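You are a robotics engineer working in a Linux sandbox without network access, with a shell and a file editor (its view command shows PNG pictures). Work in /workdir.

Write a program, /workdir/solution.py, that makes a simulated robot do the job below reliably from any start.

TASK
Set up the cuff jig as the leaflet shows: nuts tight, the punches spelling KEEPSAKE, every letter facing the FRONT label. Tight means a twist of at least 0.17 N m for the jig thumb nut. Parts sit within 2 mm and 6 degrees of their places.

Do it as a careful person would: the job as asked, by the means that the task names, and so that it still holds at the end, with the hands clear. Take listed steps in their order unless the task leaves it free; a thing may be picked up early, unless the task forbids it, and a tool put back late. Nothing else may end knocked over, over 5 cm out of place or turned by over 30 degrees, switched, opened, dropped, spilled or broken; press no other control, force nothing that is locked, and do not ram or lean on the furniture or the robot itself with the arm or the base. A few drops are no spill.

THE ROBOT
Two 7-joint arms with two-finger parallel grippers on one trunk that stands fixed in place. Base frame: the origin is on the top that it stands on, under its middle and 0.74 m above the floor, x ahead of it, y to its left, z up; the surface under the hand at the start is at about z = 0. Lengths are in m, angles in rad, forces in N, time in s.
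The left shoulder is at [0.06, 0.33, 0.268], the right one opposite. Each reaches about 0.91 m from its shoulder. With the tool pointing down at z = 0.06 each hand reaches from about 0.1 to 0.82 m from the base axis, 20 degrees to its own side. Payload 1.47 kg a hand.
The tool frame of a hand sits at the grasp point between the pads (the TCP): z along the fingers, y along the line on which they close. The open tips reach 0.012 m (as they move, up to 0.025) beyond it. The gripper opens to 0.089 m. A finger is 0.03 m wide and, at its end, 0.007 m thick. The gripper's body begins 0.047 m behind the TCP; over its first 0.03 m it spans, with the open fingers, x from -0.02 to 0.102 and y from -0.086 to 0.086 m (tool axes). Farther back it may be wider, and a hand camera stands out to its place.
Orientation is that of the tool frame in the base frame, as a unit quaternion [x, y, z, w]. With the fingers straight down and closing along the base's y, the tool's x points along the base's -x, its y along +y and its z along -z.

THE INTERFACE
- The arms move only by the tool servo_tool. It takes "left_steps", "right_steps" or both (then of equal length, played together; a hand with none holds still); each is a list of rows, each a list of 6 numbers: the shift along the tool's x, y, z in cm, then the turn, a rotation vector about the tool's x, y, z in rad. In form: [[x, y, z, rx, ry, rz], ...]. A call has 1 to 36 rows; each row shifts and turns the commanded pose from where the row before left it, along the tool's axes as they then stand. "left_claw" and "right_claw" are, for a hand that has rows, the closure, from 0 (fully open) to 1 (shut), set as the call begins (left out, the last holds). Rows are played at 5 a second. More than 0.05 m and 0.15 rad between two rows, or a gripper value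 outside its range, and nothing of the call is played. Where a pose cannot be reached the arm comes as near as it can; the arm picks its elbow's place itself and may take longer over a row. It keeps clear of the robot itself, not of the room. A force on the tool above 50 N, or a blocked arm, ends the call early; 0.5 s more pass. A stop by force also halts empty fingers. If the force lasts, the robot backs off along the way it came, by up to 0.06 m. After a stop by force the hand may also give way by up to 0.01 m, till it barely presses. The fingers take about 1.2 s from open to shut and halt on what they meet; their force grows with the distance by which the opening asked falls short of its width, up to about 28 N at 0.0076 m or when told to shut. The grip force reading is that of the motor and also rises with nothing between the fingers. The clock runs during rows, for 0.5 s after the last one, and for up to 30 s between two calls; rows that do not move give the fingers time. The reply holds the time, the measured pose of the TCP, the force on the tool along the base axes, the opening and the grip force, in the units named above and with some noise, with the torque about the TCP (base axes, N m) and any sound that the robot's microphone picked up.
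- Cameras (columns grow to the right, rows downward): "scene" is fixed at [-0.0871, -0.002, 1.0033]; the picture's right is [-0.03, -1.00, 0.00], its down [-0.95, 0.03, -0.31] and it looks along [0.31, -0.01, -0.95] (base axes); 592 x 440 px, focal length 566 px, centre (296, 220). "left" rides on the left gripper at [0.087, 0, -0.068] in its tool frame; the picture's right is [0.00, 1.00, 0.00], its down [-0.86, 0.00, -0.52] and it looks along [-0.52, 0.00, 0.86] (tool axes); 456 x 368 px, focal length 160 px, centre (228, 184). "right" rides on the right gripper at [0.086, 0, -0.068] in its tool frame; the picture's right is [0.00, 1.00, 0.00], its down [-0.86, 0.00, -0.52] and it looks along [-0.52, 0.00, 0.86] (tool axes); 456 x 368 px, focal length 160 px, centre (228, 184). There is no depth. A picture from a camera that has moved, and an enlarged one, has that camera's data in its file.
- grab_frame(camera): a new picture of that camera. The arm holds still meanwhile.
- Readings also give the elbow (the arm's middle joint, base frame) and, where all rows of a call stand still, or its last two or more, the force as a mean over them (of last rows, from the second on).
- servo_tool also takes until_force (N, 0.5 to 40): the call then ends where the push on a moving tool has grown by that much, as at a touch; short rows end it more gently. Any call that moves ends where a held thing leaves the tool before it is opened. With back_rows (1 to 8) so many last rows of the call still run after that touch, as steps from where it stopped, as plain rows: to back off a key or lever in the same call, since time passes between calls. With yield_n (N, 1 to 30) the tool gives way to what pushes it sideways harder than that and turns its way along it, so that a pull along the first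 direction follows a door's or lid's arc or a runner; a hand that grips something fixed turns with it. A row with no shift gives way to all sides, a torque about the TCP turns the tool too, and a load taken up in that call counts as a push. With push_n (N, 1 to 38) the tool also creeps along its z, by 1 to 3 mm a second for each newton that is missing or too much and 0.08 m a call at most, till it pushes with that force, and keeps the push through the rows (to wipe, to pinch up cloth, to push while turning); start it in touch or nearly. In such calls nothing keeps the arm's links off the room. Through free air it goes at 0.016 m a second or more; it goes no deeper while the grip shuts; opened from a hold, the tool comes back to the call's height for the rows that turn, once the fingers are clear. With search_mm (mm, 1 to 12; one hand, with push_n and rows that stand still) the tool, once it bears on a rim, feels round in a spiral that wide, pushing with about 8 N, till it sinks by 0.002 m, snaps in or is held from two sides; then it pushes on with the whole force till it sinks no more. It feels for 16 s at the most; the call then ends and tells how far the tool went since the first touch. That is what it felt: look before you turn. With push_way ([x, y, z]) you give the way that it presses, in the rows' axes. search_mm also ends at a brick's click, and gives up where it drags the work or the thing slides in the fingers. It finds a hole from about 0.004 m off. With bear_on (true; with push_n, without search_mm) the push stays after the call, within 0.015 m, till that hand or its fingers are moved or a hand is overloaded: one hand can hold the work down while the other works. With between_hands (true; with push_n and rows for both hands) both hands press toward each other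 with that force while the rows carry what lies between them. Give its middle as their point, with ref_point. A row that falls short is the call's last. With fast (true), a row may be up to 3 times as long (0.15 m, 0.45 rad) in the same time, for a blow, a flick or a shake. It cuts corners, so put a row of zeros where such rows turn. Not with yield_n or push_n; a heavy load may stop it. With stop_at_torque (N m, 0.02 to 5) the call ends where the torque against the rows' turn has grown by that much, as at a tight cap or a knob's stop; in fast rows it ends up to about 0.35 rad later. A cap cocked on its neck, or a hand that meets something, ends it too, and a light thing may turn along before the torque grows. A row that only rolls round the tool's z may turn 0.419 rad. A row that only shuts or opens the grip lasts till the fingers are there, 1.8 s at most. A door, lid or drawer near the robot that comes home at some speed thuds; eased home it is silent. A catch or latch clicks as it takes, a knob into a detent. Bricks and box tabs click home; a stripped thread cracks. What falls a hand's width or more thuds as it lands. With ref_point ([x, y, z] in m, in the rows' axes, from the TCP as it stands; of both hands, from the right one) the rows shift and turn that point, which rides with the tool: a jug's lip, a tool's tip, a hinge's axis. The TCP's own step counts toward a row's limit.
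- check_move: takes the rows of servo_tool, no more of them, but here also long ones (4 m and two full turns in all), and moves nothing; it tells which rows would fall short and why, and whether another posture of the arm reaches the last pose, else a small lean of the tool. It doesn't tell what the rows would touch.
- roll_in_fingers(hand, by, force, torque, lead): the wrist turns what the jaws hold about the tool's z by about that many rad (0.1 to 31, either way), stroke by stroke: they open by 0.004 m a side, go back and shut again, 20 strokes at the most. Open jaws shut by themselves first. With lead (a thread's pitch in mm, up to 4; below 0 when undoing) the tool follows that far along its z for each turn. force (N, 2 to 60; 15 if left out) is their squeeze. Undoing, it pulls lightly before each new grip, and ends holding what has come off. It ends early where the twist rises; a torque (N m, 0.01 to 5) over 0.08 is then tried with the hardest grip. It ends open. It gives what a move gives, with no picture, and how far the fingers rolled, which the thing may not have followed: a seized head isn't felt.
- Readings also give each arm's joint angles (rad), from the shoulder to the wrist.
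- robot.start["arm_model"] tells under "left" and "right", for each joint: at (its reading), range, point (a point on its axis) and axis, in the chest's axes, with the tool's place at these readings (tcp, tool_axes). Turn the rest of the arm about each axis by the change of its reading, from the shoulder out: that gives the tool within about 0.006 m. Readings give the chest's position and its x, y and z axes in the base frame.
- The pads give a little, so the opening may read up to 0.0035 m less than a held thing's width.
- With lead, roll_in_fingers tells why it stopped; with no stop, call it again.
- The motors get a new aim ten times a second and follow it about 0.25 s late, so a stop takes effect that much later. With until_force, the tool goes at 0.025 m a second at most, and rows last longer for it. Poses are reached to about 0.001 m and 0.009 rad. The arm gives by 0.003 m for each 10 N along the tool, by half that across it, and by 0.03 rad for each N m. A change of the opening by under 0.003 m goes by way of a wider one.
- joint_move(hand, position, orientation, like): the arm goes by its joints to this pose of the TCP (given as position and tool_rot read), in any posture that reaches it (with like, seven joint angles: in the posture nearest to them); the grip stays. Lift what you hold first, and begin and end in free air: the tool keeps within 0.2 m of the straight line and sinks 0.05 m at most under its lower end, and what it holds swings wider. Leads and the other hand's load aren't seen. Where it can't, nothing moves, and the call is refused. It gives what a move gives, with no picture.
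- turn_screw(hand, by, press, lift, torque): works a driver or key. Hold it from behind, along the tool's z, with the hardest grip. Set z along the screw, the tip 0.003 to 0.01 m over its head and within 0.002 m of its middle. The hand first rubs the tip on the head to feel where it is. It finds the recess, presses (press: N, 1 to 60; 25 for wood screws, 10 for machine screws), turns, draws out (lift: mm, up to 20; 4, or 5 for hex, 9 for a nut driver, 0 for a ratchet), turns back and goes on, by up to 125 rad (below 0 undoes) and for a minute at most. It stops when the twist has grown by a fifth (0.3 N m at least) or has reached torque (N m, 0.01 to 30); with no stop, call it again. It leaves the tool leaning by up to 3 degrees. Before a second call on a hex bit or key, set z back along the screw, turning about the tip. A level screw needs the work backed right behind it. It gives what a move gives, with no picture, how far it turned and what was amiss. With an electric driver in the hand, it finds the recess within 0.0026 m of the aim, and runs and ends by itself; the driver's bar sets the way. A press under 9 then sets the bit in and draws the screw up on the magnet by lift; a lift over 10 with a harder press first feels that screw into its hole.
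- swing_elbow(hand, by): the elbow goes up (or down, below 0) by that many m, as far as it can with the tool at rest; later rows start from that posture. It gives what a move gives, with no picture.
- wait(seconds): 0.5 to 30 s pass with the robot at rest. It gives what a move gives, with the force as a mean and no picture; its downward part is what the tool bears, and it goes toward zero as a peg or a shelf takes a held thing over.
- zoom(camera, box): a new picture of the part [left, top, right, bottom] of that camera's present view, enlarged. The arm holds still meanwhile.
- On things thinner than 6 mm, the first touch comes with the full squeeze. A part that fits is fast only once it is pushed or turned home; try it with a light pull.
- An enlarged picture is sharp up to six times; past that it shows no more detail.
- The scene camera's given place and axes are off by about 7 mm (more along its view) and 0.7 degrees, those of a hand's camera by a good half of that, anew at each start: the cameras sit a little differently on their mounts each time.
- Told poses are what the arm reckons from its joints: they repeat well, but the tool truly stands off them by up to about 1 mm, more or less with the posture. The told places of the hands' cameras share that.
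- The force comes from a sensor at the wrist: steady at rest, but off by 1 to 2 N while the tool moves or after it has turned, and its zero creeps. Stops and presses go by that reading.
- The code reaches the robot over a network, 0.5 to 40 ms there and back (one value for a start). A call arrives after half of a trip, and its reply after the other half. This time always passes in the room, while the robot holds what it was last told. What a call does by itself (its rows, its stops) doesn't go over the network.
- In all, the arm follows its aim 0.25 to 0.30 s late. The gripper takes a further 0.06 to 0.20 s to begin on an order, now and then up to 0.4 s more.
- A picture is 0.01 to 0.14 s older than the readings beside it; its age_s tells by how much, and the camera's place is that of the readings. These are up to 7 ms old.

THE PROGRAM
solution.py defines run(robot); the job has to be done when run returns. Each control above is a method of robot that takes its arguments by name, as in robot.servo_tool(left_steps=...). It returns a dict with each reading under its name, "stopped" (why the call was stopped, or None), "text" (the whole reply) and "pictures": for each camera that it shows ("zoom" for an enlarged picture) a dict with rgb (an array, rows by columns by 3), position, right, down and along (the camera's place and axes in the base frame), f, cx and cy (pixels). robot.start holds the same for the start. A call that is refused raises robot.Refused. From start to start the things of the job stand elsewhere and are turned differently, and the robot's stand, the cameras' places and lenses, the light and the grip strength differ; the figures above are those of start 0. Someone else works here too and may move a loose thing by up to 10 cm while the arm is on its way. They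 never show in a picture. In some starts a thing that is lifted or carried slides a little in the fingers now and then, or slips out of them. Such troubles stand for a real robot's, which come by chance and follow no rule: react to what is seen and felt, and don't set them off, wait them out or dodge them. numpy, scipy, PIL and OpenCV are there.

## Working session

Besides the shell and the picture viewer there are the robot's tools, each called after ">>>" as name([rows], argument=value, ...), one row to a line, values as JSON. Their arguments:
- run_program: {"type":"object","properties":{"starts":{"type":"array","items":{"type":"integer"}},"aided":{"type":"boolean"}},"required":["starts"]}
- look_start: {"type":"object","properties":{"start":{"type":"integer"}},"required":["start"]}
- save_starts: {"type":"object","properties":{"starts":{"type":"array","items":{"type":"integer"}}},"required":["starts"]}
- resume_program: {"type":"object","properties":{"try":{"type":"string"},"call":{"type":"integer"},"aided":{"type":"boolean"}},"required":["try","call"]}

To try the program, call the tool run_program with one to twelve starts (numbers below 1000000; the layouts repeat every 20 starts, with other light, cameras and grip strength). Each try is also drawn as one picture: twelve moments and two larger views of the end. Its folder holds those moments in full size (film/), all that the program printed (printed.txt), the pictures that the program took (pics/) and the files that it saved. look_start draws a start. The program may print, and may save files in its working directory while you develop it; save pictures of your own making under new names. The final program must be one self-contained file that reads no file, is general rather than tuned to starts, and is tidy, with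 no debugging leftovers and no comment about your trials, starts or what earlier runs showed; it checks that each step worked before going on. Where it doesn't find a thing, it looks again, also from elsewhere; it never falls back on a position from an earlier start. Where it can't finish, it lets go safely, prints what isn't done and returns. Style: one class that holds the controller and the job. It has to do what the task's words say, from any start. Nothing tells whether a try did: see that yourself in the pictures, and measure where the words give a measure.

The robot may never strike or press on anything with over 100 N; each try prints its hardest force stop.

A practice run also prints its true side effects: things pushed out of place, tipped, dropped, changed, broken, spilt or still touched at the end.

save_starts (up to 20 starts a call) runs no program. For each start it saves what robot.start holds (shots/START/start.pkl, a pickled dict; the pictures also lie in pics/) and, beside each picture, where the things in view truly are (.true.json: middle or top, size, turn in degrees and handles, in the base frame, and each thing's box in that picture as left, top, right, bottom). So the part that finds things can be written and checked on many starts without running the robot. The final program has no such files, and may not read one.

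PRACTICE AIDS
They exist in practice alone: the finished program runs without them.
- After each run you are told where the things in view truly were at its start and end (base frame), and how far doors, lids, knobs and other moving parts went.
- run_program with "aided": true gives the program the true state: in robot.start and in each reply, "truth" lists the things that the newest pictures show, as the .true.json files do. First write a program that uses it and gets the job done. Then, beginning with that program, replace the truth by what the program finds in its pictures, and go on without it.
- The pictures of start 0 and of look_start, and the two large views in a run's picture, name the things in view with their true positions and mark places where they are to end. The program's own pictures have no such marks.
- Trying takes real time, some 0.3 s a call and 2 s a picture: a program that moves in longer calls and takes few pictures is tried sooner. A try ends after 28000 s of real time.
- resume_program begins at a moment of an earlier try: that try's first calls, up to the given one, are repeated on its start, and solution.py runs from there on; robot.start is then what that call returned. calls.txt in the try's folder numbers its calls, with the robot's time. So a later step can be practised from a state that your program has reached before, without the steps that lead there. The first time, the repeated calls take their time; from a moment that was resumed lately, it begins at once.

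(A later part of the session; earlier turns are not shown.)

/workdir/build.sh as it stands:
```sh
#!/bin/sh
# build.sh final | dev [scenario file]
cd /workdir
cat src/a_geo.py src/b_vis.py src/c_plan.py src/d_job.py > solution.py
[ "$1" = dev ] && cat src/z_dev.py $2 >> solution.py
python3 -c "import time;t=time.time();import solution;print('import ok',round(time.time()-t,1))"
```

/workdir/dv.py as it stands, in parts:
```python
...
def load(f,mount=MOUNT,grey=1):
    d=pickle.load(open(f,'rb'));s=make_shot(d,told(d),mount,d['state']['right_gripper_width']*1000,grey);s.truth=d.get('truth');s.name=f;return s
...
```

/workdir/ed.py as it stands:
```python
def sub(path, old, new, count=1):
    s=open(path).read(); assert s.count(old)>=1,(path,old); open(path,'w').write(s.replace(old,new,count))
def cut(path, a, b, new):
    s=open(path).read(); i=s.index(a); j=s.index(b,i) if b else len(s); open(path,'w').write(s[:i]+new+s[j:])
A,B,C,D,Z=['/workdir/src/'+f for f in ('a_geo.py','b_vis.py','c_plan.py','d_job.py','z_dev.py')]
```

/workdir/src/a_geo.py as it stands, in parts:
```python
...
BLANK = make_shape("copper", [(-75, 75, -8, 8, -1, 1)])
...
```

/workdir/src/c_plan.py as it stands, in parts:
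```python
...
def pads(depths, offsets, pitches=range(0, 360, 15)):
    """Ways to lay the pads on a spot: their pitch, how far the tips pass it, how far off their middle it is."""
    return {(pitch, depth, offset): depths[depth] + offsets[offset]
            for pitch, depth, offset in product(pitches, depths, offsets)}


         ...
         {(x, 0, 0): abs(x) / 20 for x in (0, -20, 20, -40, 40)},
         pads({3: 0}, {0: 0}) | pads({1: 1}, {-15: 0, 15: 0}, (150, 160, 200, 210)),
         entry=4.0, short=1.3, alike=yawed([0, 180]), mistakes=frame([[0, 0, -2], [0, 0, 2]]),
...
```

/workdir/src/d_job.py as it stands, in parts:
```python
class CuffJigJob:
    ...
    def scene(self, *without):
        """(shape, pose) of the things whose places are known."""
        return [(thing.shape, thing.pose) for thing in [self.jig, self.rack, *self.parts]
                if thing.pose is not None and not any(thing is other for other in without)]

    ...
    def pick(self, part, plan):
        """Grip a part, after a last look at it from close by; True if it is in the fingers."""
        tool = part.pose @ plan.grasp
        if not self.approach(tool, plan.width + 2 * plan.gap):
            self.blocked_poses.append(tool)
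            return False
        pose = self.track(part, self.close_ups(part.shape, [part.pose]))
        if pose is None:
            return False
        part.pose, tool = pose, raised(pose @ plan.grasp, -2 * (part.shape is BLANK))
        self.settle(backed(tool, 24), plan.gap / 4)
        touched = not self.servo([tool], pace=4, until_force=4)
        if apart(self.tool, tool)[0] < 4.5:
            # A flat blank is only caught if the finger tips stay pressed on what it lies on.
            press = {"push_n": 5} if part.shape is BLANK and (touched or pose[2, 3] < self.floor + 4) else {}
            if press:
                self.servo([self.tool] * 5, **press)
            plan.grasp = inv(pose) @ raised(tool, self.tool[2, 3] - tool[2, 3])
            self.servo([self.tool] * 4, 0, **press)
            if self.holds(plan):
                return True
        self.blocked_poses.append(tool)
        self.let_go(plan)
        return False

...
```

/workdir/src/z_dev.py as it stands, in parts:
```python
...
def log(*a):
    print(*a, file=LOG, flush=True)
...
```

```bash
cd /workdir && python3 - <<'EOF'
from ed import *
sub(C,'pads({3: 0}, {0: 0})','pads({4.5: 0}, {0: 0})')
sub(D,'-2 * (part.shape is BLANK)','-1.5 * (part.shape is BLANK)')
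EOF
./build.sh dev; python3 - <<'EOF'
import json,glob
for s in range(20):
    d=json.load(open(glob.glob(f'/workdir/shots/{s}/pics/*scene.true.json')[0])); d=d['things'] if isinstance(d,dict) and 'things' in d else d
    print(s,[t['centre'][:2] for t in d if t['name']=='cuff jig'],end='; ')
EOF
```

```text
import ok 2.0
0 [[0.2, -0.12]]; 1 [[0.2, -0.07]]; 2 [[0.2, -0.12]]; 3 [[0.2, -0.12]]; 4 [[0.2, -0.12]]; 5 [[0.2, -0.07]]; 6 [[0.2, -0.12]]; 7 [[0.2, -0.12]]; 8 [[0.25, -0.12]]; 9 [[0.2, -0.12]]; 10 [[0.2, -0.12]]; 11 [[0.3, -0.07]]; 12 [[0.3, -0.02]]; 13 [[0.25, -0.12]]; 14 [[0.2, -0.12]]; 15 [[0.2, -0.12]]; 16 [[0.2, -0.12]]; 17 [[0.2, -0.12]]; 18 [[0.2, -0.12]]; 19 [[0.2, -0.12]]; 
```

>>> run_program(starts=[0,1,3,5,10,12,15,17], aided=true)

```text
start 0: the program ran to its end; ended at 523 s after 230 calls; force stops 0; side effects: none; picture: runs/013_start0/film.png
truly, at the start (base frame, m): copper cuff blank middle [0.335, -0.12, 0.021], turned -90.0 degrees; blue guide bar middle [0.315, -0.356, 0.018], turned -71.0 degrees; cuff punch middle [0.26, 0.113, 0.047], turned -90.0 degrees; cuff punch middle [0.2, 0.147, 0.047], turned -90.0 degrees; cuff punch middle [0.26, 0.045, 0.047], turned -90.0 degrees; cuff punch middle [0.2, 0.079, 0.047], turned -90.0 degrees; cuff punch middle [0.26, 0.147, 0.047], turned -90.0 degrees; cuff punch middle [0.2, 0.113, 0.047], turned -90.0 degrees; cuff punch middle [0.2, 0.045, 0.047], turned -90.0 degrees; cuff punch middle [0.26, 0.079, 0.047], turned -90.0 degrees; jig thumb nut middle [0.235, -0.29, 0.015], turned -90.0 degrees; jig thumb nut middle [0.235, -0.355, 0.015], turned -90.0 degrees; cuff jig leaflet middle [0.542, -0.069, 0.133], turned -89.0 degrees; grey work board middle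 [0.275, -0.12, 0.015], turned -90.0 degrees; cuff jig middle [0.2, -0.12, 0.042], turned -90.0 degrees
truly, at the end (base frame, m): copper cuff blank middle [0.199, -0.12, 0.036], turned -90.0 degrees; blue guide bar middle [0.2, -0.12, 0.052], turned 90.0 degrees; cuff punch middle [0.26, 0.113, 0.047], turned -90.0 degrees; cuff punch middle [0.2, 0.147, 0.047], turned -90.0 degrees; cuff punch middle [0.26, 0.045, 0.047], turned -90.0 degrees; cuff punch middle [0.2, 0.079, 0.047], turned -90.0 degrees; cuff punch middle [0.26, 0.147, 0.047], turned -90.0 degrees; cuff punch middle [0.2, 0.113, 0.047], turned -90.0 degrees; cuff punch middle [0.2, 0.045, 0.047], turned -90.0 degrees; cuff punch middle [0.26, 0.079, 0.047], turned -90.0 degrees; jig thumb nut middle [0.2, -0.028, 0.069], turned -108.0 degrees; jig thumb nut middle [0.2, -0.212, 0.075], turned -68.0 degrees; cuff jig middle [0.2, -0.12, 0.042], turned -90.0 degrees; grey work board middle [0.275, -0.12, 0.015], turned -90.0 degrees; cuff jig leaflet middle [0.542, -0.069, 0.133], turned -89.0 degrees
Stopped: the left camera does not see the jig. Not done: tighten right nut, mount punch 1 (K), mount punch 2 (E), mount punch 3 (E), mount punch 4 (P), mount punch 5 (S), mount punch 6 (A), mount punch 7 (K), mount punch 8 (E)

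start 1: the program ran to its end; ended at 570 s after 246 calls; force stops 0; side effects: none; picture: runs/013_start1/film.png
truly, at the start (base frame, m): copper cuff blank middle [0.335, -0.07, 0.021], turned -90.0 degrees; blue guide bar middle [0.39, -0.25, 0.026], turned -90.0 degrees; cuff punch middle [0.26, 0.163, 0.047], turned -90.0 degrees; cuff punch middle [0.2, 0.197, 0.047], turned -90.0 degrees; cuff punch middle [0.26, 0.095, 0.047], turned -90.0 degrees; cuff punch middle [0.2, 0.129, 0.047], turned -90.0 degrees; cuff punch middle [0.26, 0.197, 0.047], turned -90.0 degrees; cuff punch middle [0.2, 0.163, 0.047], turned -90.0 degrees; cuff punch middle [0.2, 0.095, 0.047], turned -90.0 degrees; cuff punch middle [0.26, 0.129, 0.047], turned -90.0 degrees; jig thumb nut middle [0.235, -0.24, 0.015], turned -90.0 degrees; jig thumb nut middle [0.235, -0.305, 0.015], turned -90.0 degrees; cuff jig leaflet middle [0.539, -0.059, 0.133], turned -89.0 degrees; grey work board middle [0.275, -0.07, 0.015], turned -90.0 degrees; cuff jig middle [0.2, -0.07, 0.042], turned -90.0 degrees
truly, at the end (base frame, m): copper cuff blank middle [0.2, -0.069, 0.036], turned 90.0 degrees; blue guide bar middle [0.2, -0.07, 0.052], turned -90.0 degrees; cuff punch middle [0.26, 0.163, 0.047], turned -90.0 degrees; cuff punch middle [0.2, 0.197, 0.047], turned -90.0 degrees; cuff punch middle [0.26, 0.095, 0.047], turned -90.0 degrees; cuff punch middle [0.2, 0.129, 0.047], turned -90.0 degrees; cuff punch middle [0.26, 0.197, 0.047], turned -90.0 degrees; cuff punch middle [0.2, 0.163, 0.047], turned -90.0 degrees; cuff punch middle [0.2, 0.095, 0.047], turned -90.0 degrees; cuff punch middle [0.26, 0.129, 0.047], turned -90.0 degrees; jig thumb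 nut middle [0.2, -0.162, 0.075], turned 15.0 degrees; jig thumb nut middle [0.2, 0.022, 0.069], turned -12.0 degrees; cuff jig middle [0.2, -0.07, 0.042], turned -90.0 degrees; grey work board middle [0.275, -0.07, 0.015], turned -90.0 degrees; cuff jig leaflet middle [0.539, -0.059, 0.133], turned -89.0 degrees
Stopped: the left camera does not see the jig. Not done: tighten right nut, mount punch 1 (K), mount punch 2 (E), mount punch 3 (E), mount punch 4 (P), mount punch 5 (S), mount punch 6 (A), mount punch 7 (K), mount punch 8 (E)

start 3: the program ran to its end; ended at 893 s after 474 calls; force stops 0; side effects: none; picture: runs/013_start3/film.png
truly, at the start (base frame, m): copper cuff blank middle [0.335, -0.12, 0.021], turned -90.0 degrees; blue guide bar middle [0.438, -0.333, 0.01], turned -89.0 degrees; cuff punch middle [0.26, 0.113, 0.047], turned -90.0 degrees; cuff punch middle [0.2, 0.147, 0.047], turned -90.0 degrees; cuff punch middle [0.26, 0.045, 0.047], turned -90.0 degrees; cuff punch middle [0.2, 0.079, 0.047], turned -90.0 degrees; cuff punch middle [0.26, 0.147, 0.047], turned -90.0 degrees; cuff punch middle [0.2, 0.113, 0.047], turned -90.0 degrees; cuff punch middle [0.2, 0.045, 0.047], turned -90.0 degrees; cuff punch middle [0.26, 0.079, 0.047], turned -90.0 degrees; jig thumb nut middle [0.232, -0.266, 0.015], turned -105.0 degrees; jig thumb nut middle [0.218, -0.345, 0.015], turned 103.0 degrees; cuff jig leaflet middle [0.546, -0.119, 0.133], turned -89.0 degrees; grey work board middle [0.275, -0.12, 0.015], turned -90.0 degrees; cuff jig middle [0.2, -0.12, 0.042], turned -90.0 degrees
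truly, at the end (base frame, m): copper cuff blank middle [0.2, -0.12, 0.036], turned -90.0 degrees; blue guide bar middle [0.2, -0.119, 0.052], turned 90.0 degrees; cuff punch middle [0.26, 0.045, 0.047], turned -90.0 degrees; cuff punch middle [0.2, 0.079, 0.047], turned -90.0 degrees; cuff punch middle [0.2, 0.113, 0.047], turned -90.0 degrees; cuff punch middle [0.2, 0.045, 0.047], turned -90.0 degrees; jig thumb nut middle [0.2, -0.212, 0.075], turned -52.0 degrees; jig thumb nut middle [0.2, -0.028, 0.069], turned -82.0 degrees; cuff jig middle [0.2, -0.12, 0.042], turned -90.0 degrees; grey work board middle [0.275, -0.12, 0.015], turned -90.0 degrees; cuff jig leaflet middle [0.546, -0.119, 0.133], turned -89.0 degrees
Stopped: the left camera does not see the jig. Not done: tighten right nut, mount punch 1 (K), mount punch 2 (E), mount punch 3 (E), mount punch 4 (P), mount punch 5 (S), mount punch 6 (A), mount punch 7 (K), mount punch 8 (E)

start 5: the program ran to its end; ended at 1887 s after 926 calls; force stops 2, the hardest at 50 N; side effects: cuff base was pushed out of place; picture: runs/013_start5/film.png
truly, at the start (base frame, m): copper cuff blank middle [0.335, -0.07, 0.021], turned -90.0 degrees; blue guide bar middle [0.355, -0.317, 0.022], turned -68.0 degrees; cuff punch middle [0.26, 0.163, 0.047], turned -90.0 degrees; cuff punch middle [0.2, 0.197, 0.047], turned -90.0 degrees; cuff punch middle [0.26, 0.095, 0.047], turned -90.0 degrees; cuff punch middle [0.2, 0.129, 0.047], turned -90.0 degrees; cuff punch middle [0.26, 0.197, 0.047], turned -90.0 degrees; cuff punch middle [0.2, 0.163, 0.047], turned -90.0 degrees; cuff punch middle [0.2, 0.095, 0.047], turned -90.0 degrees; cuff punch middle [0.26, 0.129, 0.047],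 turned -90.0 degrees; jig thumb nut middle [0.248, -0.212, 0.015], turned 152.0 degrees; jig thumb nut middle [0.235, -0.305, 0.015], turned -90.0 degrees; cuff jig leaflet middle [0.548, -0.032, 0.133], turned -91.0 degrees; grey work board middle [0.275, -0.07, 0.015], turned -90.0 degrees; cuff jig middle [0.2, -0.07, 0.042], turned -90.0 degrees
truly, at the end (base frame, m): copper cuff blank middle [0.18, -0.079, 0.036], turned -28.0 degrees; blue guide bar middle [0.18, -0.08, 0.052], turned -28.0 degrees; cuff punch middle [0.26, 0.163, 0.047], turned -90.0 degrees; cuff punch middle [0.2, 0.197, 0.047], turned -90.0 degrees; cuff punch middle [0.205, -0.1, 0.084], turned 150.0 degrees; cuff punch middle [0.189, -0.08, 0.084], turned 151.0 degrees; cuff punch middle [0.26, 0.197, 0.047], turned -90.0 degrees; cuff punch middle [0.2, 0.163, 0.047], turned -90.0 degrees; cuff punch middle [0.223, -0.103, 0.072], turned 152.0 degrees; cuff punch middle [0.198, -0.089, 0.072], turned 151.0 degrees; jig thumb nut middle [0.26, -0.123, 0.069], turned 126.0 degrees; jig thumb nut middle [0.099, -0.035, 0.069], turned -159.0 degrees; grey work board middle [0.275, -0.07, 0.015], turned -90.0 degrees; cuff jig middle [0.18, -0.079, 0.042], turned 152.0 degrees; cuff jig leaflet middle [0.548, -0.032, 0.133], turned -91.0 degrees
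Stopped: the punch 3 (E) was not found. Not done: mount guide bar, mount punch 1 (K), mount punch 2 (E), mount punch 4 (P), mount punch 5 (S), mount punch 6 (A), mount punch 7 (K), mount punch 8 (E)

start 10: the program ran to its end; ended at 312 s after 169 calls; force stops 0; side effects: none; picture: runs/013_start10/film.png
truly, at the start (base frame, m): copper cuff blank middle [0.335, -0.12, 0.021], turned -90.0 degrees; blue guide bar middle [0.359, -0.37, 0.023], turned 79.0 degrees; cuff punch middle [0.26, 0.113, 0.047], turned -90.0 degrees; cuff punch middle [0.2, 0.147, 0.047], turned -90.0 degrees; cuff punch middle [0.26, 0.045, 0.047], turned -90.0 degrees; cuff punch middle [0.2, 0.079, 0.047], turned -90.0 degrees; cuff punch middle [0.26, 0.147, 0.047], turned -90.0 degrees; cuff punch middle [0.2, 0.113, 0.047], turned -90.0 degrees; cuff punch middle [0.2, 0.045, 0.047], turned -90.0 degrees; cuff punch middle [0.26, 0.079, 0.047], turned -90.0 degrees; jig thumb nut middle [0.235, -0.29, 0.015], turned -90.0 degrees; jig thumb nut middle [0.223, -0.368, 0.015], turned -51.0 degrees; cuff jig leaflet middle [0.548, -0.116, 0.133], turned -90.0 degrees; grey work board middle [0.275, -0.12, 0.015], turned -90.0 degrees; cuff jig middle [0.2, -0.12, 0.042], turned -90.0 degrees
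truly, at the end (base frame, m): copper cuff blank middle [0.2, -0.119, 0.036], turned -90.0 degrees; blue guide bar middle [0.2, -0.119, 0.052], turned 90.0 degrees; cuff punch middle [0.26, 0.113, 0.047], turned -90.0 degrees; cuff punch middle [0.2, 0.147, 0.047], turned -90.0 degrees; cuff punch middle [0.26, 0.045, 0.047], turned -90.0 degrees; cuff punch middle [0.2, 0.079, 0.047], turned -90.0 degrees; cuff punch middle [0.26, 0.147, 0.047], turned -90.0 degrees; cuff punch middle [0.2, 0.113, 0.047], turned -90.0 degrees; cuff punch middle [0.2, 0.045, 0.047], turned -90.0 degrees; cuff punch middle [0.26, 0.079, 0.047], turned -90.0 degrees; jig thumb nut middle [0.152, -0.277, 0.015], turned -72.0 degrees; jig thumb nut middle [0.223, -0.368, 0.015], turned -51.0 degrees; purple cloth middle [0.277, -0.573, 0.0], its own corners [[0.149, -0.443, 0.001], [0.145, -0.692, 0.001], [0.397, -0.699, 0.001], [0.401, -0.45, 0.002]], 100% lying open; cuff jig middle [0.2, -0.12, 0.042], turned -90.0 degrees; grey work board middle [0.275, -0.12, 0.015], turned -90.0 degrees; cuff jig leaflet middle [0.548, -0.116, 0.133], turned -90.0 degrees
Stopped: the left nut lies where the hand can't get at it. Not done: mount left nut, mount right nut, tighten left nut, tighten right nut, mount punch 1 (K), mount punch 2 (E), mount punch 3 (E), mount punch 4 (P), mount punch 5 (S), mount punch 6 (A), mount punch 7 (K), mount punch 8 (E)

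start 12: the program ran to its end; ended at 1517 s after 672 calls; force stops 0; side effects: none; picture: runs/013_start12/film.png
truly, at the start (base frame, m): copper cuff blank middle [0.435, -0.02, 0.021], turned -90.0 degrees; blue guide bar middle [0.49, -0.2, 0.026], turned -90.0 degrees; cuff punch middle [0.36, 0.213, 0.047], turned -90.0 degrees; cuff punch middle [0.3, 0.247, 0.047], turned -90.0 degrees; cuff punch middle [0.36, 0.145, 0.047], turned -90.0 degrees; cuff punch middle [0.3, 0.179, 0.047], turned -90.0 degrees; cuff punch middle [0.36, 0.247, 0.047], turned -90.0 degrees; cuff punch middle [0.3, 0.213, 0.047], turned -90.0 degrees; cuff punch middle [0.3, 0.145, 0.047], turned -90.0 degrees; cuff punch middle [0.36, 0.179, 0.047], turned -90.0 degrees; jig thumb nut middle [0.349, -0.205, 0.015], turned -50.0 degrees; jig thumb nut middle [0.349, -0.269, 0.015], turned -13.0 degrees; cuff jig leaflet middle [0.642, -0.02, 0.133], turned -90.0 degrees; grey work board middle [0.375, -0.02, 0.015], turned -90.0 degrees; cuff jig middle [0.3, -0.02, 0.042], turned -90.0 degrees
truly, at the end (base frame, m): copper cuff blank middle [0.299, -0.02, 0.036], turned 90.0 degrees; blue guide bar middle [0.3, -0.021, 0.052], turned -90.0 degrees; cuff punch middle [0.36, 0.213, 0.047], turned -90.0 degrees; cuff punch middle [0.3, 0.247, 0.047], turned -90.0 degrees; cuff punch middle [0.299, 0.015, 0.072], turned -90.0 degrees; cuff punch middle [0.299, -0.014, 0.072], turned -90.0 degrees; cuff punch middle [0.299, -0.027, 0.072], turned 90.0 degrees; cuff punch middle [0.299, -0.041, 0.072], turned -90.0 degrees; cuff punch middle [0.3, 0.029, 0.072], turned -90.0 degrees; cuff punch middle [0.3, 0.0, 0.072], turned -90.0 degrees;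 jig thumb nut middle [0.299, -0.112, 0.069], turned 151.0 degrees; jig thumb nut middle [0.3, 0.072, 0.069], turned -151.0 degrees; cuff jig middle [0.3, -0.02, 0.042], turned -90.0 degrees; grey work board middle [0.375, -0.02, 0.015], turned -90.0 degrees; cuff jig leaflet middle [0.642, -0.02, 0.133], turned -90.0 degrees
Stopped: the punch 5 (S) lies where the hand can't get at it. Not done: mount punch 5 (S), mount punch 6 (A), mount punch 7 (K), mount punch 8 (E)

start 15: the program ran to its end; ended at 524 s after 228 calls; force stops 0; side effects: none; picture: runs/013_start15/film.png
truly, at the start (base frame, m): copper cuff blank middle [0.335, -0.12, 0.021], turned -90.0 degrees; blue guide bar middle [0.408, -0.188, 0.024], turned 96.0 degrees; cuff punch middle [0.26, 0.113, 0.047], turned -90.0 degrees; cuff punch middle [0.2, 0.147, 0.047], turned -90.0 degrees; cuff punch middle [0.26, 0.045, 0.047], turned -90.0 degrees; cuff punch middle [0.2, 0.079, 0.047], turned -90.0 degrees; cuff punch middle [0.26, 0.147, 0.047], turned -90.0 degrees; cuff punch middle [0.2, 0.113, 0.047], turned -90.0 degrees; cuff punch middle [0.2, 0.045, 0.047], turned -90.0 degrees; cuff punch middle [0.26, 0.079, 0.047], turned -90.0 degrees; jig thumb nut middle [0.235, -0.29, 0.015], turned -90.0 degrees; jig thumb nut middle [0.235, -0.355, 0.015], turned -90.0 degrees; cuff jig leaflet middle [0.548, -0.139, 0.133], turned -89.0 degrees; grey work board middle [0.275, -0.12, 0.015], turned -90.0 degrees; cuff jig middle [0.2, -0.12, 0.042], turned -90.0 degrees
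truly, at the end (base frame, m): copper cuff blank middle [0.2, -0.12, 0.036], turned -90.0 degrees; blue guide bar middle [0.2, -0.12, 0.052], turned 90.0 degrees; cuff punch middle [0.26, 0.113, 0.047], turned -90.0 degrees; cuff punch middle [0.2, 0.147, 0.047], turned -90.0 degrees; cuff punch middle [0.26, 0.045, 0.047], turned -90.0 degrees; cuff punch middle [0.2, 0.079, 0.047], turned -90.0 degrees; cuff punch middle [0.26, 0.147, 0.047], turned -90.0 degrees; cuff punch middle [0.2, 0.113, 0.047], turned -90.0 degrees; cuff punch middle [0.2, 0.045, 0.047], turned -90.0 degrees; cuff punch middle [0.26, 0.079, 0.047], turned -90.0 degrees; jig thumb nut middle [0.2, -0.212, 0.075], turned -38.0 degrees; jig thumb nut middle [0.2, -0.028, 0.069], turned 31.0 degrees; cuff jig middle [0.2, -0.12, 0.042], turned -90.0 degrees; grey work board middle [0.275, -0.12, 0.015], turned -90.0 degrees; cuff jig leaflet middle [0.548, -0.139, 0.133], turned -89.0 degrees
Stopped: the left camera does not see the jig. Not done: tighten right nut, mount punch 1 (K), mount punch 2 (E), mount punch 3 (E), mount punch 4 (P), mount punch 5 (S), mount punch 6 (A), mount punch 7 (K), mount punch 8 (E)

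start 17: the program ran to its end; ended at 540 s after 233 calls; force stops 0; side effects: none; picture: runs/013_start17/film.png
truly, at the start (base frame, m): copper cuff blank middle [0.335, -0.12, 0.021], turned -90.0 degrees; blue guide bar middle [0.337, -0.428, 0.017], turned 12.0 degrees; cuff punch middle [0.26, 0.113, 0.047], turned -90.0 degrees; cuff punch middle [0.2, 0.147, 0.047], turned -90.0 degrees; cuff punch middle [0.26, 0.045, 0.047], turned -90.0 degrees; cuff punch middle [0.2, 0.079, 0.047], turned -90.0 degrees; cuff punch middle [0.26, 0.147, 0.047], turned -90.0 degrees; cuff punch middle [0.2, 0.113, 0.047], turned -90.0 degrees; cuff punch middle [0.2, 0.045, 0.047], turned -90.0 degrees; cuff punch middle [0.26, 0.079, 0.047], turned -90.0 degrees; jig thumb nut middle [0.235, -0.29, 0.015], turned -90.0 degrees; jig thumb nut middle [0.235, -0.355, 0.015], turned -90.0 degrees; cuff jig leaflet middle [0.543, -0.096, 0.133], turned -88.0 degrees; grey work board middle [0.275, -0.12, 0.015], turned -90.0 degrees; cuff jig middle [0.2, -0.12, 0.042], turned -90.0 degrees
truly, at the end (base frame, m): copper cuff blank middle [0.2, -0.12, 0.036], turned 90.0 degrees; blue guide bar middle [0.201, -0.12, 0.052], turned 90.0 degrees; cuff punch middle [0.26, 0.113, 0.047], turned -90.0 degrees; cuff punch middle [0.2, 0.147, 0.047], turned -90.0 degrees; cuff punch middle [0.26, 0.045, 0.047], turned -90.0 degrees; cuff punch middle [0.2, 0.079, 0.047], turned -90.0 degrees; cuff punch middle [0.26, 0.147, 0.047], turned -90.0 degrees; cuff punch middle [0.2, 0.113, 0.047], turned -90.0 degrees; cuff punch middle [0.2, 0.045, 0.047], turned -90.0 degrees; cuff punch middle [0.26, 0.079, 0.047], turned -90.0 degrees; jig thumb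 nut middle [0.2, -0.212, 0.075], turned -61.0 degrees; jig thumb nut middle [0.2, -0.028, 0.069], turned 178.0 degrees; cuff jig middle [0.2, -0.12, 0.042], turned -90.0 degrees; grey work board middle [0.275, -0.12, 0.015], turned -90.0 degrees; cuff jig leaflet middle [0.543, -0.096, 0.133], turned -88.0 degrees
Stopped: the left camera does not see the jig. Not done: tighten right nut, mount punch 1 (K), mount punch 2 (E), mount punch 3 (E), mount punch 4 (P), mount punch 5 (S), mount punch 6 (A), mount punch 7 (K), mount punch 8 (E)
```

```bash
cd /workdir; sed -n '/>> tighten right/,$p' runs/013_start0/log.txt | cut -c1-330; for s in 1 3 15 17 5; do grep -E "calibrate" runs/013_start$s/log.txt | cut -c1-150; done;  sed -n '/>> tighten right/,/calibrate/p' runs/013_start1/log.txt | grep -v zoom| cut -c1-230
```

```text
>> tighten right nut call 220
     . 221 servo r t 509.7 [199.3 -28.6 250.    5.2  -0.    0.2] w 88.8 F [0.9, 0.8, -0.2]  
     . 222 joint r t 512.8 [ 363.3 -183.7  813.8  -44.6  -22.6   47.2] w 88.8 F [-0.2, 0.9, -0.6]  
     . 223 servo l t 513.5 [363.3 183.6 813.5   2.8 -47.4 -21.7] w 88.8 F [2.3, -1.6, -0.9]  
     . 224 joint l t 516.1 [ 199.3 -120.   226.6   -0.    -0.1    0.1] w 88.8 F [0.1, -0.5, 0.3]  
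     . 225 zoom
     . 226 joint l t 519.0 [ 199.5 -120.7  167.6   89.8    0.     0.2] w 88.8 F [0.2, 2.9, 1.0]  
     . 227 zoom
     . 228 joint l t 521.9 [ 199.5 -120.4  167.5  180.     0.     0.1] w 88.8 F [-0.1, 4.2, 1.9]  
     . 229 zoom
   calibrate -> False [0.65, 0.73, 0.31]  cpu 1.1
     . 230 servo l t 523.4 [ 199.2 -121.   250.1  179.9    0.     0.2] w 88.8 F [0.1, 4.0, 1.6]  
END 523.4 [('punch 1 (K)', False), ('punch 2 (E)', False), ('punch 3 (E)', False), ('punch 4 (P)', False), ('punch 5 (S)', False), ('punch 6 (A)', False), ('punch 7 (K)', False), ('punch 8 (E)', False)] [np.True_, np.False_]
   calibrate -> True [0.67, 0.69, 0.63, 0.17] [-3.3  0.6 -2.2] ERR [ 0.4 -0.3 -0.4] tilt 0/0.0 cpu 1.4
   calibrate -> False [0.73, 0.3, 0.4, 0.68]  cpu 1.3
   calibrate -> True [0.67, 0.66, 0.57, 0.27] [-1.8  0.3  2.5] ERR [-0.1  0.2 -0.8] tilt 0/0.0 cpu 1.5
   calibrate -> False [0.22, 0.73, 0.27]  cpu 0.9
   calibrate -> True [0.51, 0.59, 0.6, 0.56] [ 0.3 -0.9 -2.3] ERR [-0.4 -0.1 -0.4] tilt 0/0.0 cpu 1.6
   calibrate -> False [0.3, 0.77, 0.26]  cpu 1.0
   calibrate -> True [0.67, 0.68, 0.62, 0.68] [-0.1  0.9  2.2] ERR [-0.1 -0.4 -1. ] tilt 0/0.0 cpu 1.5
   calibrate -> False [0.25, 0.67, 0.23]  cpu 1.0
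   calibrate -> True [0.63, 0.67, 0.67, 0.72] [ 1.7  0.6 -5.5] ERR [ 0.1  0.1 -0.2] tilt 0/0.0 cpu 1.5
   calibrate -> True [0.7, 0.43, 0.74, 0.66] [-0.8  0.4 -1.8] ERR [-0.2 -0.4  1.1] tilt 0/0.0 cpu 1.5
>> tighten right nut call 234
     . 235 servo r t 546.0 [200.9  21.5 250.6   8.3  -0.1   0.2] w 88.4 F [0.6, 0.6, 0.3]  
     . 236 joint r t 548.9 [ 363.6 -183.3  813.8  -44.1  -23.2   46.9] w 88.4 F [0.4, 0.5, -0.5]  
     . 237 servo l t 549.7 [363.1 183.8 813.5   2.9 -47.4 -22. ] w 88.7 F [1.8, 0.0, 0.8]  
     . 238 joint l t 556.7 [200.1 -69.4 226.8 -90.2  -0.   -0.2] w 88.7 F [1.1, -0.8, -3.5]  
     . 240 joint l t 563.0 [200.4 -69.8 167.6  -0.   -0.1   0.1] w 88.7 F [-0.1, 0.0, 0.0]  
     . 242 joint l t 565.8 [200.7 -70.  167.7  89.9  -0.2   0. ] w 88.7 F [0.9, -0.6, -3.7]  
     . 244 joint l t 568.7 [200.6 -70.3 168.2 179.8  -0.2   0.1] w 88.7 F [1.4, -0.9, -5.3]  
   calibrate -> False [0.73, 0.3, 0.4, 0.68]  cpu 1.3
```

```bash
cd /workdir && cat > lg.sh <<'EOF'
#!/bin/sh
# lg.sh run from-pattern [to-pattern] : condensed log
sed -n "/$2/,/${3:-^END}/p" /workdir/runs/$1/log.txt | grep -v -E "zoom$" | sed -E 's/ cpu [0-9.]+//; s/ +/ /g; s/array//g; s/ T \[[^]]*\] q \[[^]]*\]//; s/stopped in row ([0-9]+) \(([a-z]+) hand\): the force on the tool changed.*/TOUCH \1/'
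EOF
chmod +x lg.sh; ./lg.sh 013_start5 '>> tighten right' '>> mount punch 3' | grep -v -E "w 88|settle" | cut -c1-190 | head -120
```

```text
>> tighten right nut call 231
 calibrate -> True [0.7, 0.43, 0.74, 0.66] [-0.8 0.4 -1.8] ERR [-0.2 -0.4 1.1] tilt 0/0.0
 . 244 servo l t 568.9 [ 200.2 -162.6 130.1 105.8 0.1 0.1] w 36.0 F [0.4, 0.6, -0.3] {'head pan, tilt': [-0.321, 1.073]}
 . 245 servo l t 569.6 [ 200.2 -162.6 130.1 105.8 0.1 0.1] w 36.0 F [0.5, 0.2, -0.3] {'head pan, tilt': [-0.321, 1.073]}
 track jig -> [199.5 -70.6 9.6 -0. 0. -89.6] [0.8] ERR [-0.5 -0.6 1.1] tilt 0/0.0
 . 247 servo l t 570.7 [ 200.8 -162.3 112.6 105.9 0. -0.2] w 36.0 F [1.2, 1.0, -0.2] {'head pan, tilt': [-0.321, 1.073]}
 . 248 servo l t 571.5 [ 200. -162.3 112.5 105.8 0. -0.3] w 36.0 F [0.7, 0.8, -0.4] {'head pan, tilt': [-0.321, 1.073]}
 . 249 servo l t 572.2 [ 200.1 -163.3 112.5 105.8 -0.3 0. ] w 36.0 F [0.7, 0.7, -0.2] {'head pan, tilt': [-0.321, 1.073]}
 . 250 servo l t 572.9 [ 200.1 -162.3 112.4 105.8 -0.3 0. ] w 36.0 F [0.6, 1.0, -0.7] {'head pan, tilt': [-0.321, 1.073]}
 . 251 servo l t 574.5 [ 200.3 -162.6 97.7 105.8 0.2 0.4] w 36.0 F [-0.4, -0.6, 0.1] {'head pan, tilt': [-0.321, 1.073]}
 . 252 roll_ l t 636.7 [ 200.6 -161.8 93. -84.6 0.6 -0.5] w 36.4 F [-1.4, -1.1, 1.2] {'head pan, tilt': [-0.321, 1.073], 'fingers rolled': 19.024, 'strokes': 7}
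 . 253 roll_ l t 696.3 [ 200.3 -162.3 88.7 -84.9 1.2 0.3] w 35.7 F [-1.3, -0.7, 1.1] {'head pan, tilt': [-0.321, 1.073], 'fingers rolled': 15.708, 'strokes': 6}
 screw [ 200.2 -162.6 98.3 -143.7 108.5 0. ] -> False 
 . 254 servo l t 697.0 [ 200.3 -162.3 88.7 -84.9 1.2 0.3] w 35.7 F [-1.4, -0.7, 1.0] {'head pan, tilt': [-0.321, 1.073]}
 . 255 servo l t 698.2 [ 200.7 -162.2 124.3 -85.1 1.2 0.3] w 35.7 F [-1.5, -0.8, 1.2] {'head pan, tilt': [-0.321, 1.073]}
>> review call 256
>> locate jig call 257
 recognise jig -> [200.4 -70.3 8.9 -0. -0. -89.8] [0.68] ERR [ 0.4 -0.3 0.4] tilt 0/0.0
 recognise guide bar -> [200.8 -69.9 51.6 -0.1 -0.1 -89.6] [('chamfer', 0.0), 0.7, 0.44] ERR [ 0.8 -0.9 -0.4] tilt 0/0.2
 seated guide bar -> True [-0.3 0.4 -1.4 0. -0.2 0.2]
 recognise left nut -> [ 199.6 21.8 69.4 -0. -0. -145.7] [0.73, 0.41] ERR [-0.4 -0.2 0.4] tilt 0/0.0
 seated left nut -> True [ -0. -0.6 -6.6 -0. 0. -55.9]
>> locate right nut call 273
 recognise right nut -> [ 199.9 -162.2 69.7 -0. -0. -170.2] [0.8, 0.44] ERR [-0.1 -0.2 0.7] tilt 0/0.0
 seated right nut -> True [ -0.1 -0.7 -6.3 -0. 0. -80.4]
>> tighten right nut call 280
 . 282 servo l t 743.7 [ 200.7 -162. 123.4 105.9 -0.1 -0.1] w 35.7 F [-0.2, -0.4, 0.1] {'head pan, tilt': [-0.321, 1.073]}
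 . 283 servo l t 744.5 [ 200.7 -162. 123.4 105.9 -0.1 -0.1] w 35.7 F [0.1, -0.5, 0.0] {'head pan, tilt': [-0.321, 1.073]}
 track jig -> [199.2 -70.1 9. -0. -0. -89.4] [0.73] ERR [-0.8 -0.1 0.5] tilt 0/0.0
 . 285 servo l t 745.5 [ 200.3 -162.5 105.6 105.8 0.2 0.3] w 35.7 F [0.0, -0.4, -0.1] {'head pan, tilt': [-0.321, 1.073]}
 . 286 servo l t 746.3 [ 200.3 -162.6 105.6 105.9 -0.1 -0.1] w 35.7 F [-0.1, -0.1, -0.2] {'head pan, tilt': [-0.321, 1.073]}
 . 287 servo l t 747.0 [ 200.8 -161.7 105.6 105.9 -0.2 -0.1] w 35.7 F [-0.4, -0.3, 0.1] {'head pan, tilt': [-0.321, 1.073]}
 . 288 servo l t 747.7 [ 199.5 -162.1 105.5 106. 0.1 0.2] w 35.7 F [0.1, -0.5, -0.3] {'head pan, tilt': [-0.321, 1.073]}
 . 289 servo l t 749.3 [ 200.9 -161.9 91.7 106. 0.1 0.2] w 35.7 F [-0.4, 0.7, 0.2] {'head pan, tilt': [-0.321, 1.073]}
 . 290 roll_ l t 776.3 [ 200.7 -162.4 89.4 101. -0.2 -0.1] w 36.0 F [0.1, 0.0, 0.0] the twist at the wrist rose to the torque asked for {'head pan, tilt': [-0.321, 1.073], 'fingers rolled': 
 screw [ 200.3 -162.1 91.6 -143.7 108.4 0. ] -> True 
 . 291 servo l t 777.1 [ 200.7 -162.4 89.4 101. -0.2 -0.1] w 36.0 F [-0.1, -0.1, 0.2] {'head pan, tilt': [-0.321, 1.073]}
 . 292 servo l t 778.2 [ 200.1 -163. 124.8 101.1 -0.2 -0.1] w 36.0 F [0.2, 0.2, -0.1] {'head pan, tilt': [-0.321, 1.073]}
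>> review call 293
>> locate jig call 294
 recognise jig -> [200.5 -70.1 9.3 -0. -0. -90. ] [0.68] ERR [ 0.5 -0.1 0.8] tilt 0/0.0
 recognise guide bar -> [200.8 -69.7 51.5 -0.2 -0.2 -89.8] [('chamfer', 0.0), 0.73, 0.39] ERR [ 0.8 -0.7 -0.5] tilt 0/0.3
 seated guide bar -> True [-0.4 0.3 -1.8 0. -0.3 0.2]
 recognise left nut -> [199.9 22.5 69.2 0. -0. 119.8] [0.83, 0.46] ERR [-0.1 0.5 0.2] tilt 0/0.0
 seated left nut -> True [ -0.6 -0.7 -7.1 -0. 0. -150.2]
>> locate right nut call 309
 recognise right nut -> [ 199.9 -162.3 69.1 -0. -0. -169. ] [0.78, 0.43] ERR [-0.1 -0.3 0.1] tilt 0/0.0
 seated right nut -> True [ 0.2 -0.5 -7.2 -0. 0. -78.9]
>> mount punch 1 (K) call 316
>> locate jig call 319
 recognise jig -> [200.2 -70. 9.5 -0. 0. -90. ] [0.59] ERR [ 0.2 -0. 1. ] tilt 0/0.0
 plan punch 1 (K) -> ('grasp', ([ -0. , 0. , 39.8, 0. , 180. , 0. ]), 'guide bar', ([-49., 0., 20., 0., 0., 0.])) 
 . 327 servo r t 844.1 [199.9 95.3 124.3 -90.8 -0.2 -0.1] w 18.9 F [-0.8, -0.1, 0.1] {'head pan, tilt': [-0.321, 1.073]}
 . 328 servo r t 844.8 [199.6 94.7 119.1 -90.8 -0.2 -0.1] w 18.9 F [-0.9, -0.1, 0.3] {'head pan, tilt': [-0.321, 1.073]}
 track punch 1 (K) -> [199.8 94.9 47.4 -0.5 0.3 -90.5] [0.98] ERR [-0.2 -0.1 0.4] tilt 0/0.5
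 . 330 servo r t 845.6 [200.8 94.7 111.5 -90.8 -0.4 -0.1] w 18.9 F [-0.8, -0.1, 0.2] {'head pan, tilt': [-0.321, 1.073]}
 . 331 servo r t 847.6 [199. 95.7 87.3 -90.4 0.2 -0.4] w 18.9 F [0.0, -0.1, 0.0] {'head pan, tilt': [-0.321, 1.073]}
 . 332 servo r t 849.5 [199.1 95.7 87.3 -90.4 0.2 -0.4] w 10.1 F [0.4, -0.2, -0.1] {'head pan, tilt': [-0.321, 1.073]}
 pick punch 1 (K) -> True 
 . 333 servo r t 850.6 [199.4 95.6 115.8 -90.4 0.2 -0.4] w 10.1 F [-0.2, -0.1, -0.5] {'head pan, tilt': [-0.321, 1.073]}
 . 334 servo r t 853.6 [201.1 -19.9 149.6 -89.9 -0.6 -0.2] w 10.1 F [0.0, -0.2, -0.6] {'head pan, tilt': [-0.321, 1.073]}
 carry punch 1 (K) -> None 
 track guide bar -> [200.5 -69.1 51.7 -0.2 -0.2 -89.9] [0.82] ERR [ 0.5 -0.1 -0.3] tilt 0/0.3
 sight punch 1 (K) -> [200.4 -20. 71.5 -0.2 -0.2 -89.9] slid [-0.3 0. -0.2 -0. 0.3 0. ] ERR [ 0. 0.4 -0.1] tilt 1/0.4
 . 336 servo r t 854.6 [199.4 -19.7 140. -89.8 -0.2 -0. ] w 10.1 F [0.2, 0.1, -0.6] {'head pan, tilt': [-0.321, 1.073]}
 . 337 servo r t 855.4 [201.1 -19. 140.7 -89.9 -0.5 -0.2] w 10.1 F [-0.1, -0.1, -0.5] {'head pan, tilt': [-0.321, 1.073]}
 track guide bar -> [200.5 -69.8 51.7 -0.2 -0.2 -90. ] [0.87] ERR [ 0.5 -0.8 -0.3] tilt 0/0.3
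 sight punch 1 (K) -> [200.4 -20.7 71.5 -0.2 -0.2 -90. ] slid [-0.3 0. -0.1 -0. -0.5 0. ] ERR [0.1 0.1 0.1] tilt 1/0.8
 . 339 servo r t 856.4 [200.5 -20.6 139.1 -89.8 -0.2 -0. ] w 10.1 F [-0.1, 0.1, -0.5] {'head pan, tilt': [-0.321, 1.073]}
 . 340 servo r t 857.2 [199.6 -20. 140.2 -89.8 -0.2 -0. ] w 10.1 F [0.0, 0.0, -0.5] {'head pan, tilt': [-0.321, 1.073]}
 . 341 servo r t 860.3 [200.1 -19.6 111.8 -89.9 -0.2 -0. ] w 10.1 F [-0.2, -0.2, 0.7] TOUCH 12
 lower [ 200.4 -20.2 111.1 -127.2 -127.3 0. ] -> 0.7046550748506917 
 put punch 1 (K) -> True 
 . 342 servo r t 861.7 [200.1 -19.7 111.7 -89.8 0.4 0.2] w 19.2 F [-0.1, -0.1, 0.3] {'head pan, tilt': [-0.321, 1.073]}
 . 343 servo r t 862.8 [200. -19.8 147.1 -89.8 0.4 0.2] w 19.2 F [0.1, 0.1, 0.0] {'head pan, tilt': [-0.321, 1.073]}
 track punch 1 (K) -> [200.4 -20.4 72.2 -0.3 0. -90.1] [1.0] ERR [-0.6 -0.4 0.2] tilt 0/0.2
 seated punch 1 (K) -> True [-0.1 0. 0.7 -0.2 0.1 -0.3]
 seated punch 1 (K) -> True [-0.1 0. 0.7 -0.2 0.1 -0.3]
>> mount punch 2 (E) call 344
 plan punch 2 (E) -> ('grasp', ([ 10. , -0. , 39.8, -180. , 0. , 0. ]), 'guide bar', ([-35., 0., 20., 0., 0., 0.])) 
 . 345 servo r t 864.6 [199.9 -20. 162.3 -89.9 0.3 0.2] w 19.2 F [0.2, -0.2, 0.2] {'head pan, tilt': [-0.321, 1.073]}
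 . 346 joint r t 868.9 [258.4 85.2 162.5 90.2 0.4 -0.7] w 19.2 F [-0.1, 0.0, 0.2] {'head pan, tilt': [-0.321, 1.073]}
 . 347 servo r t 869.6 [258.3 85. 162.5 90.2 0.4 -0.7] w 19.2 F [0.0, -0.1, 0.0] {'head pan, tilt': [-0.321, 1.073]}
 . 348 servo r t 870.8 [260. 86.2 119. 89.6 0.6 -1.3] w 19.2 F [0.0, 0.2, 0.3] {'head pan, tilt': [-0.321, 1.073]}
 track punch 2 (E) -> [260.1 95.4 47.3 -0.8 -1. -90.1] [0.9] ERR [0.1 0.4 0.3] tilt 0/1.2
 . 350 servo r t 871.6 [259.7 85.4 111.8 90.2 0.6 -0.2] w 19.2 F [-0.2, 0.3, 0.1] {'head pan, tilt': [-0.321, 1.073]}
 . 351 servo r t 873.5 [259.3 86.6 87. 89.7 1.6 0.2] w 19.2 F [0.0, -0.2, -0.4] {'head pan, tilt': [-0.321, 1.073]}
 . 352 servo r t 875.4 [259.3 86.6 86.8 89.7 1.6 0.2] w 10.1 F [0.3, -0.2, -0.2] {'head pan, tilt': [-0.321, 1.073]}
 pick punch 2 (E) -> True 
 . 353 servo r t 876.6 [259.2 87.1 114.6 89.7 1.6 0.2] w 10.1 F [-0.3, -0.3, -0.9] {'head pan, tilt': [-0.321, 1.073]}
 . 354 servo r t 880.1 [200.5 -44.6 149.6 90.2 0.2 0.1] w 10.1 F [0.0, 0.2, -0.8] {'head pan, tilt': [-0.321, 1.073]}
 carry punch 2 (E) -> None 
 track guide bar -> [200.2 -70.2 51.7 -0.2 -0.2 -89.9] [0.76] ERR [ 0.2 -1.2 -0.3] tilt 0/0.3
 sight punch 2 (E) -> [200.1 -35.1 71.5 -0.2 -0.2 -89.9] slid [-0.4 -0. -0.2 0. -0.8 -0. ] ERR [-0.5 0.6 0.3] tilt 1/0.5
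 . 356 servo r t 881.1 [199.7 -44.1 139.7 90.2 1. -0.3] w 10.1 F [0.0, -0.1, -0.6] {'head pan, tilt': [-0.321, 1.073]}
 track guide bar -> [200.4 -69.9 51.7 -0.2 -0.2 -89.8] [0.89] ERR [ 0.4 -0.9 -0.3] tilt 0/0.3
 sight punch 2 (E) -> [200.2 -34.8 71.5 -0.2 -0.2 -89.8] slid [-0. -0. 0.3 0. -0.3 -0. ] ERR [-0. 0.6 -0. ] tilt 1/0.4
 . 358 servo r t 884.4 [200.3 -44. 111.5 90.2 0.7 -0.1] w 10.1 F [-1.7, 2.3, 2.2] {'head pan, tilt': [-0.321, 1.073]}
 lower [ 200.2 -44.2 111.3 126.8 -126.4 1.5] -> 0.1825715218316617 
 put punch 2 (E) -> True 
 . 359 servo r t 885.5 [200. -45.1 109.8 90.2 0.9 -0.4] w 19.2 F [-0.1, 0.1, 0.4] {'head pan, tilt': [-0.321, 1.073]}
 . 360 servo r t 886.6 [200.3 -44.8 145. 90.2 0.8 -0.5] w 19.2 F [-0.5, 0.3, -0.1] {'head pan, tilt': [-0.321, 1.073]}
 track punch 2 (E) -> [200.3 -33.8 71.8 0.2 -0.4 -89.8] [0.98] ERR [-0.7 0.2 -0.2] tilt 0/0.4
 seated punch 2 (E) -> True [-0.7 -0.1 0.3 0.4 0.1 -0. ]
 seated punch 2 (E) -> True [-0.7 -0.1 0.3 0.4 0.1 -0. ]
>> mount punch 3 (E) call 361
```

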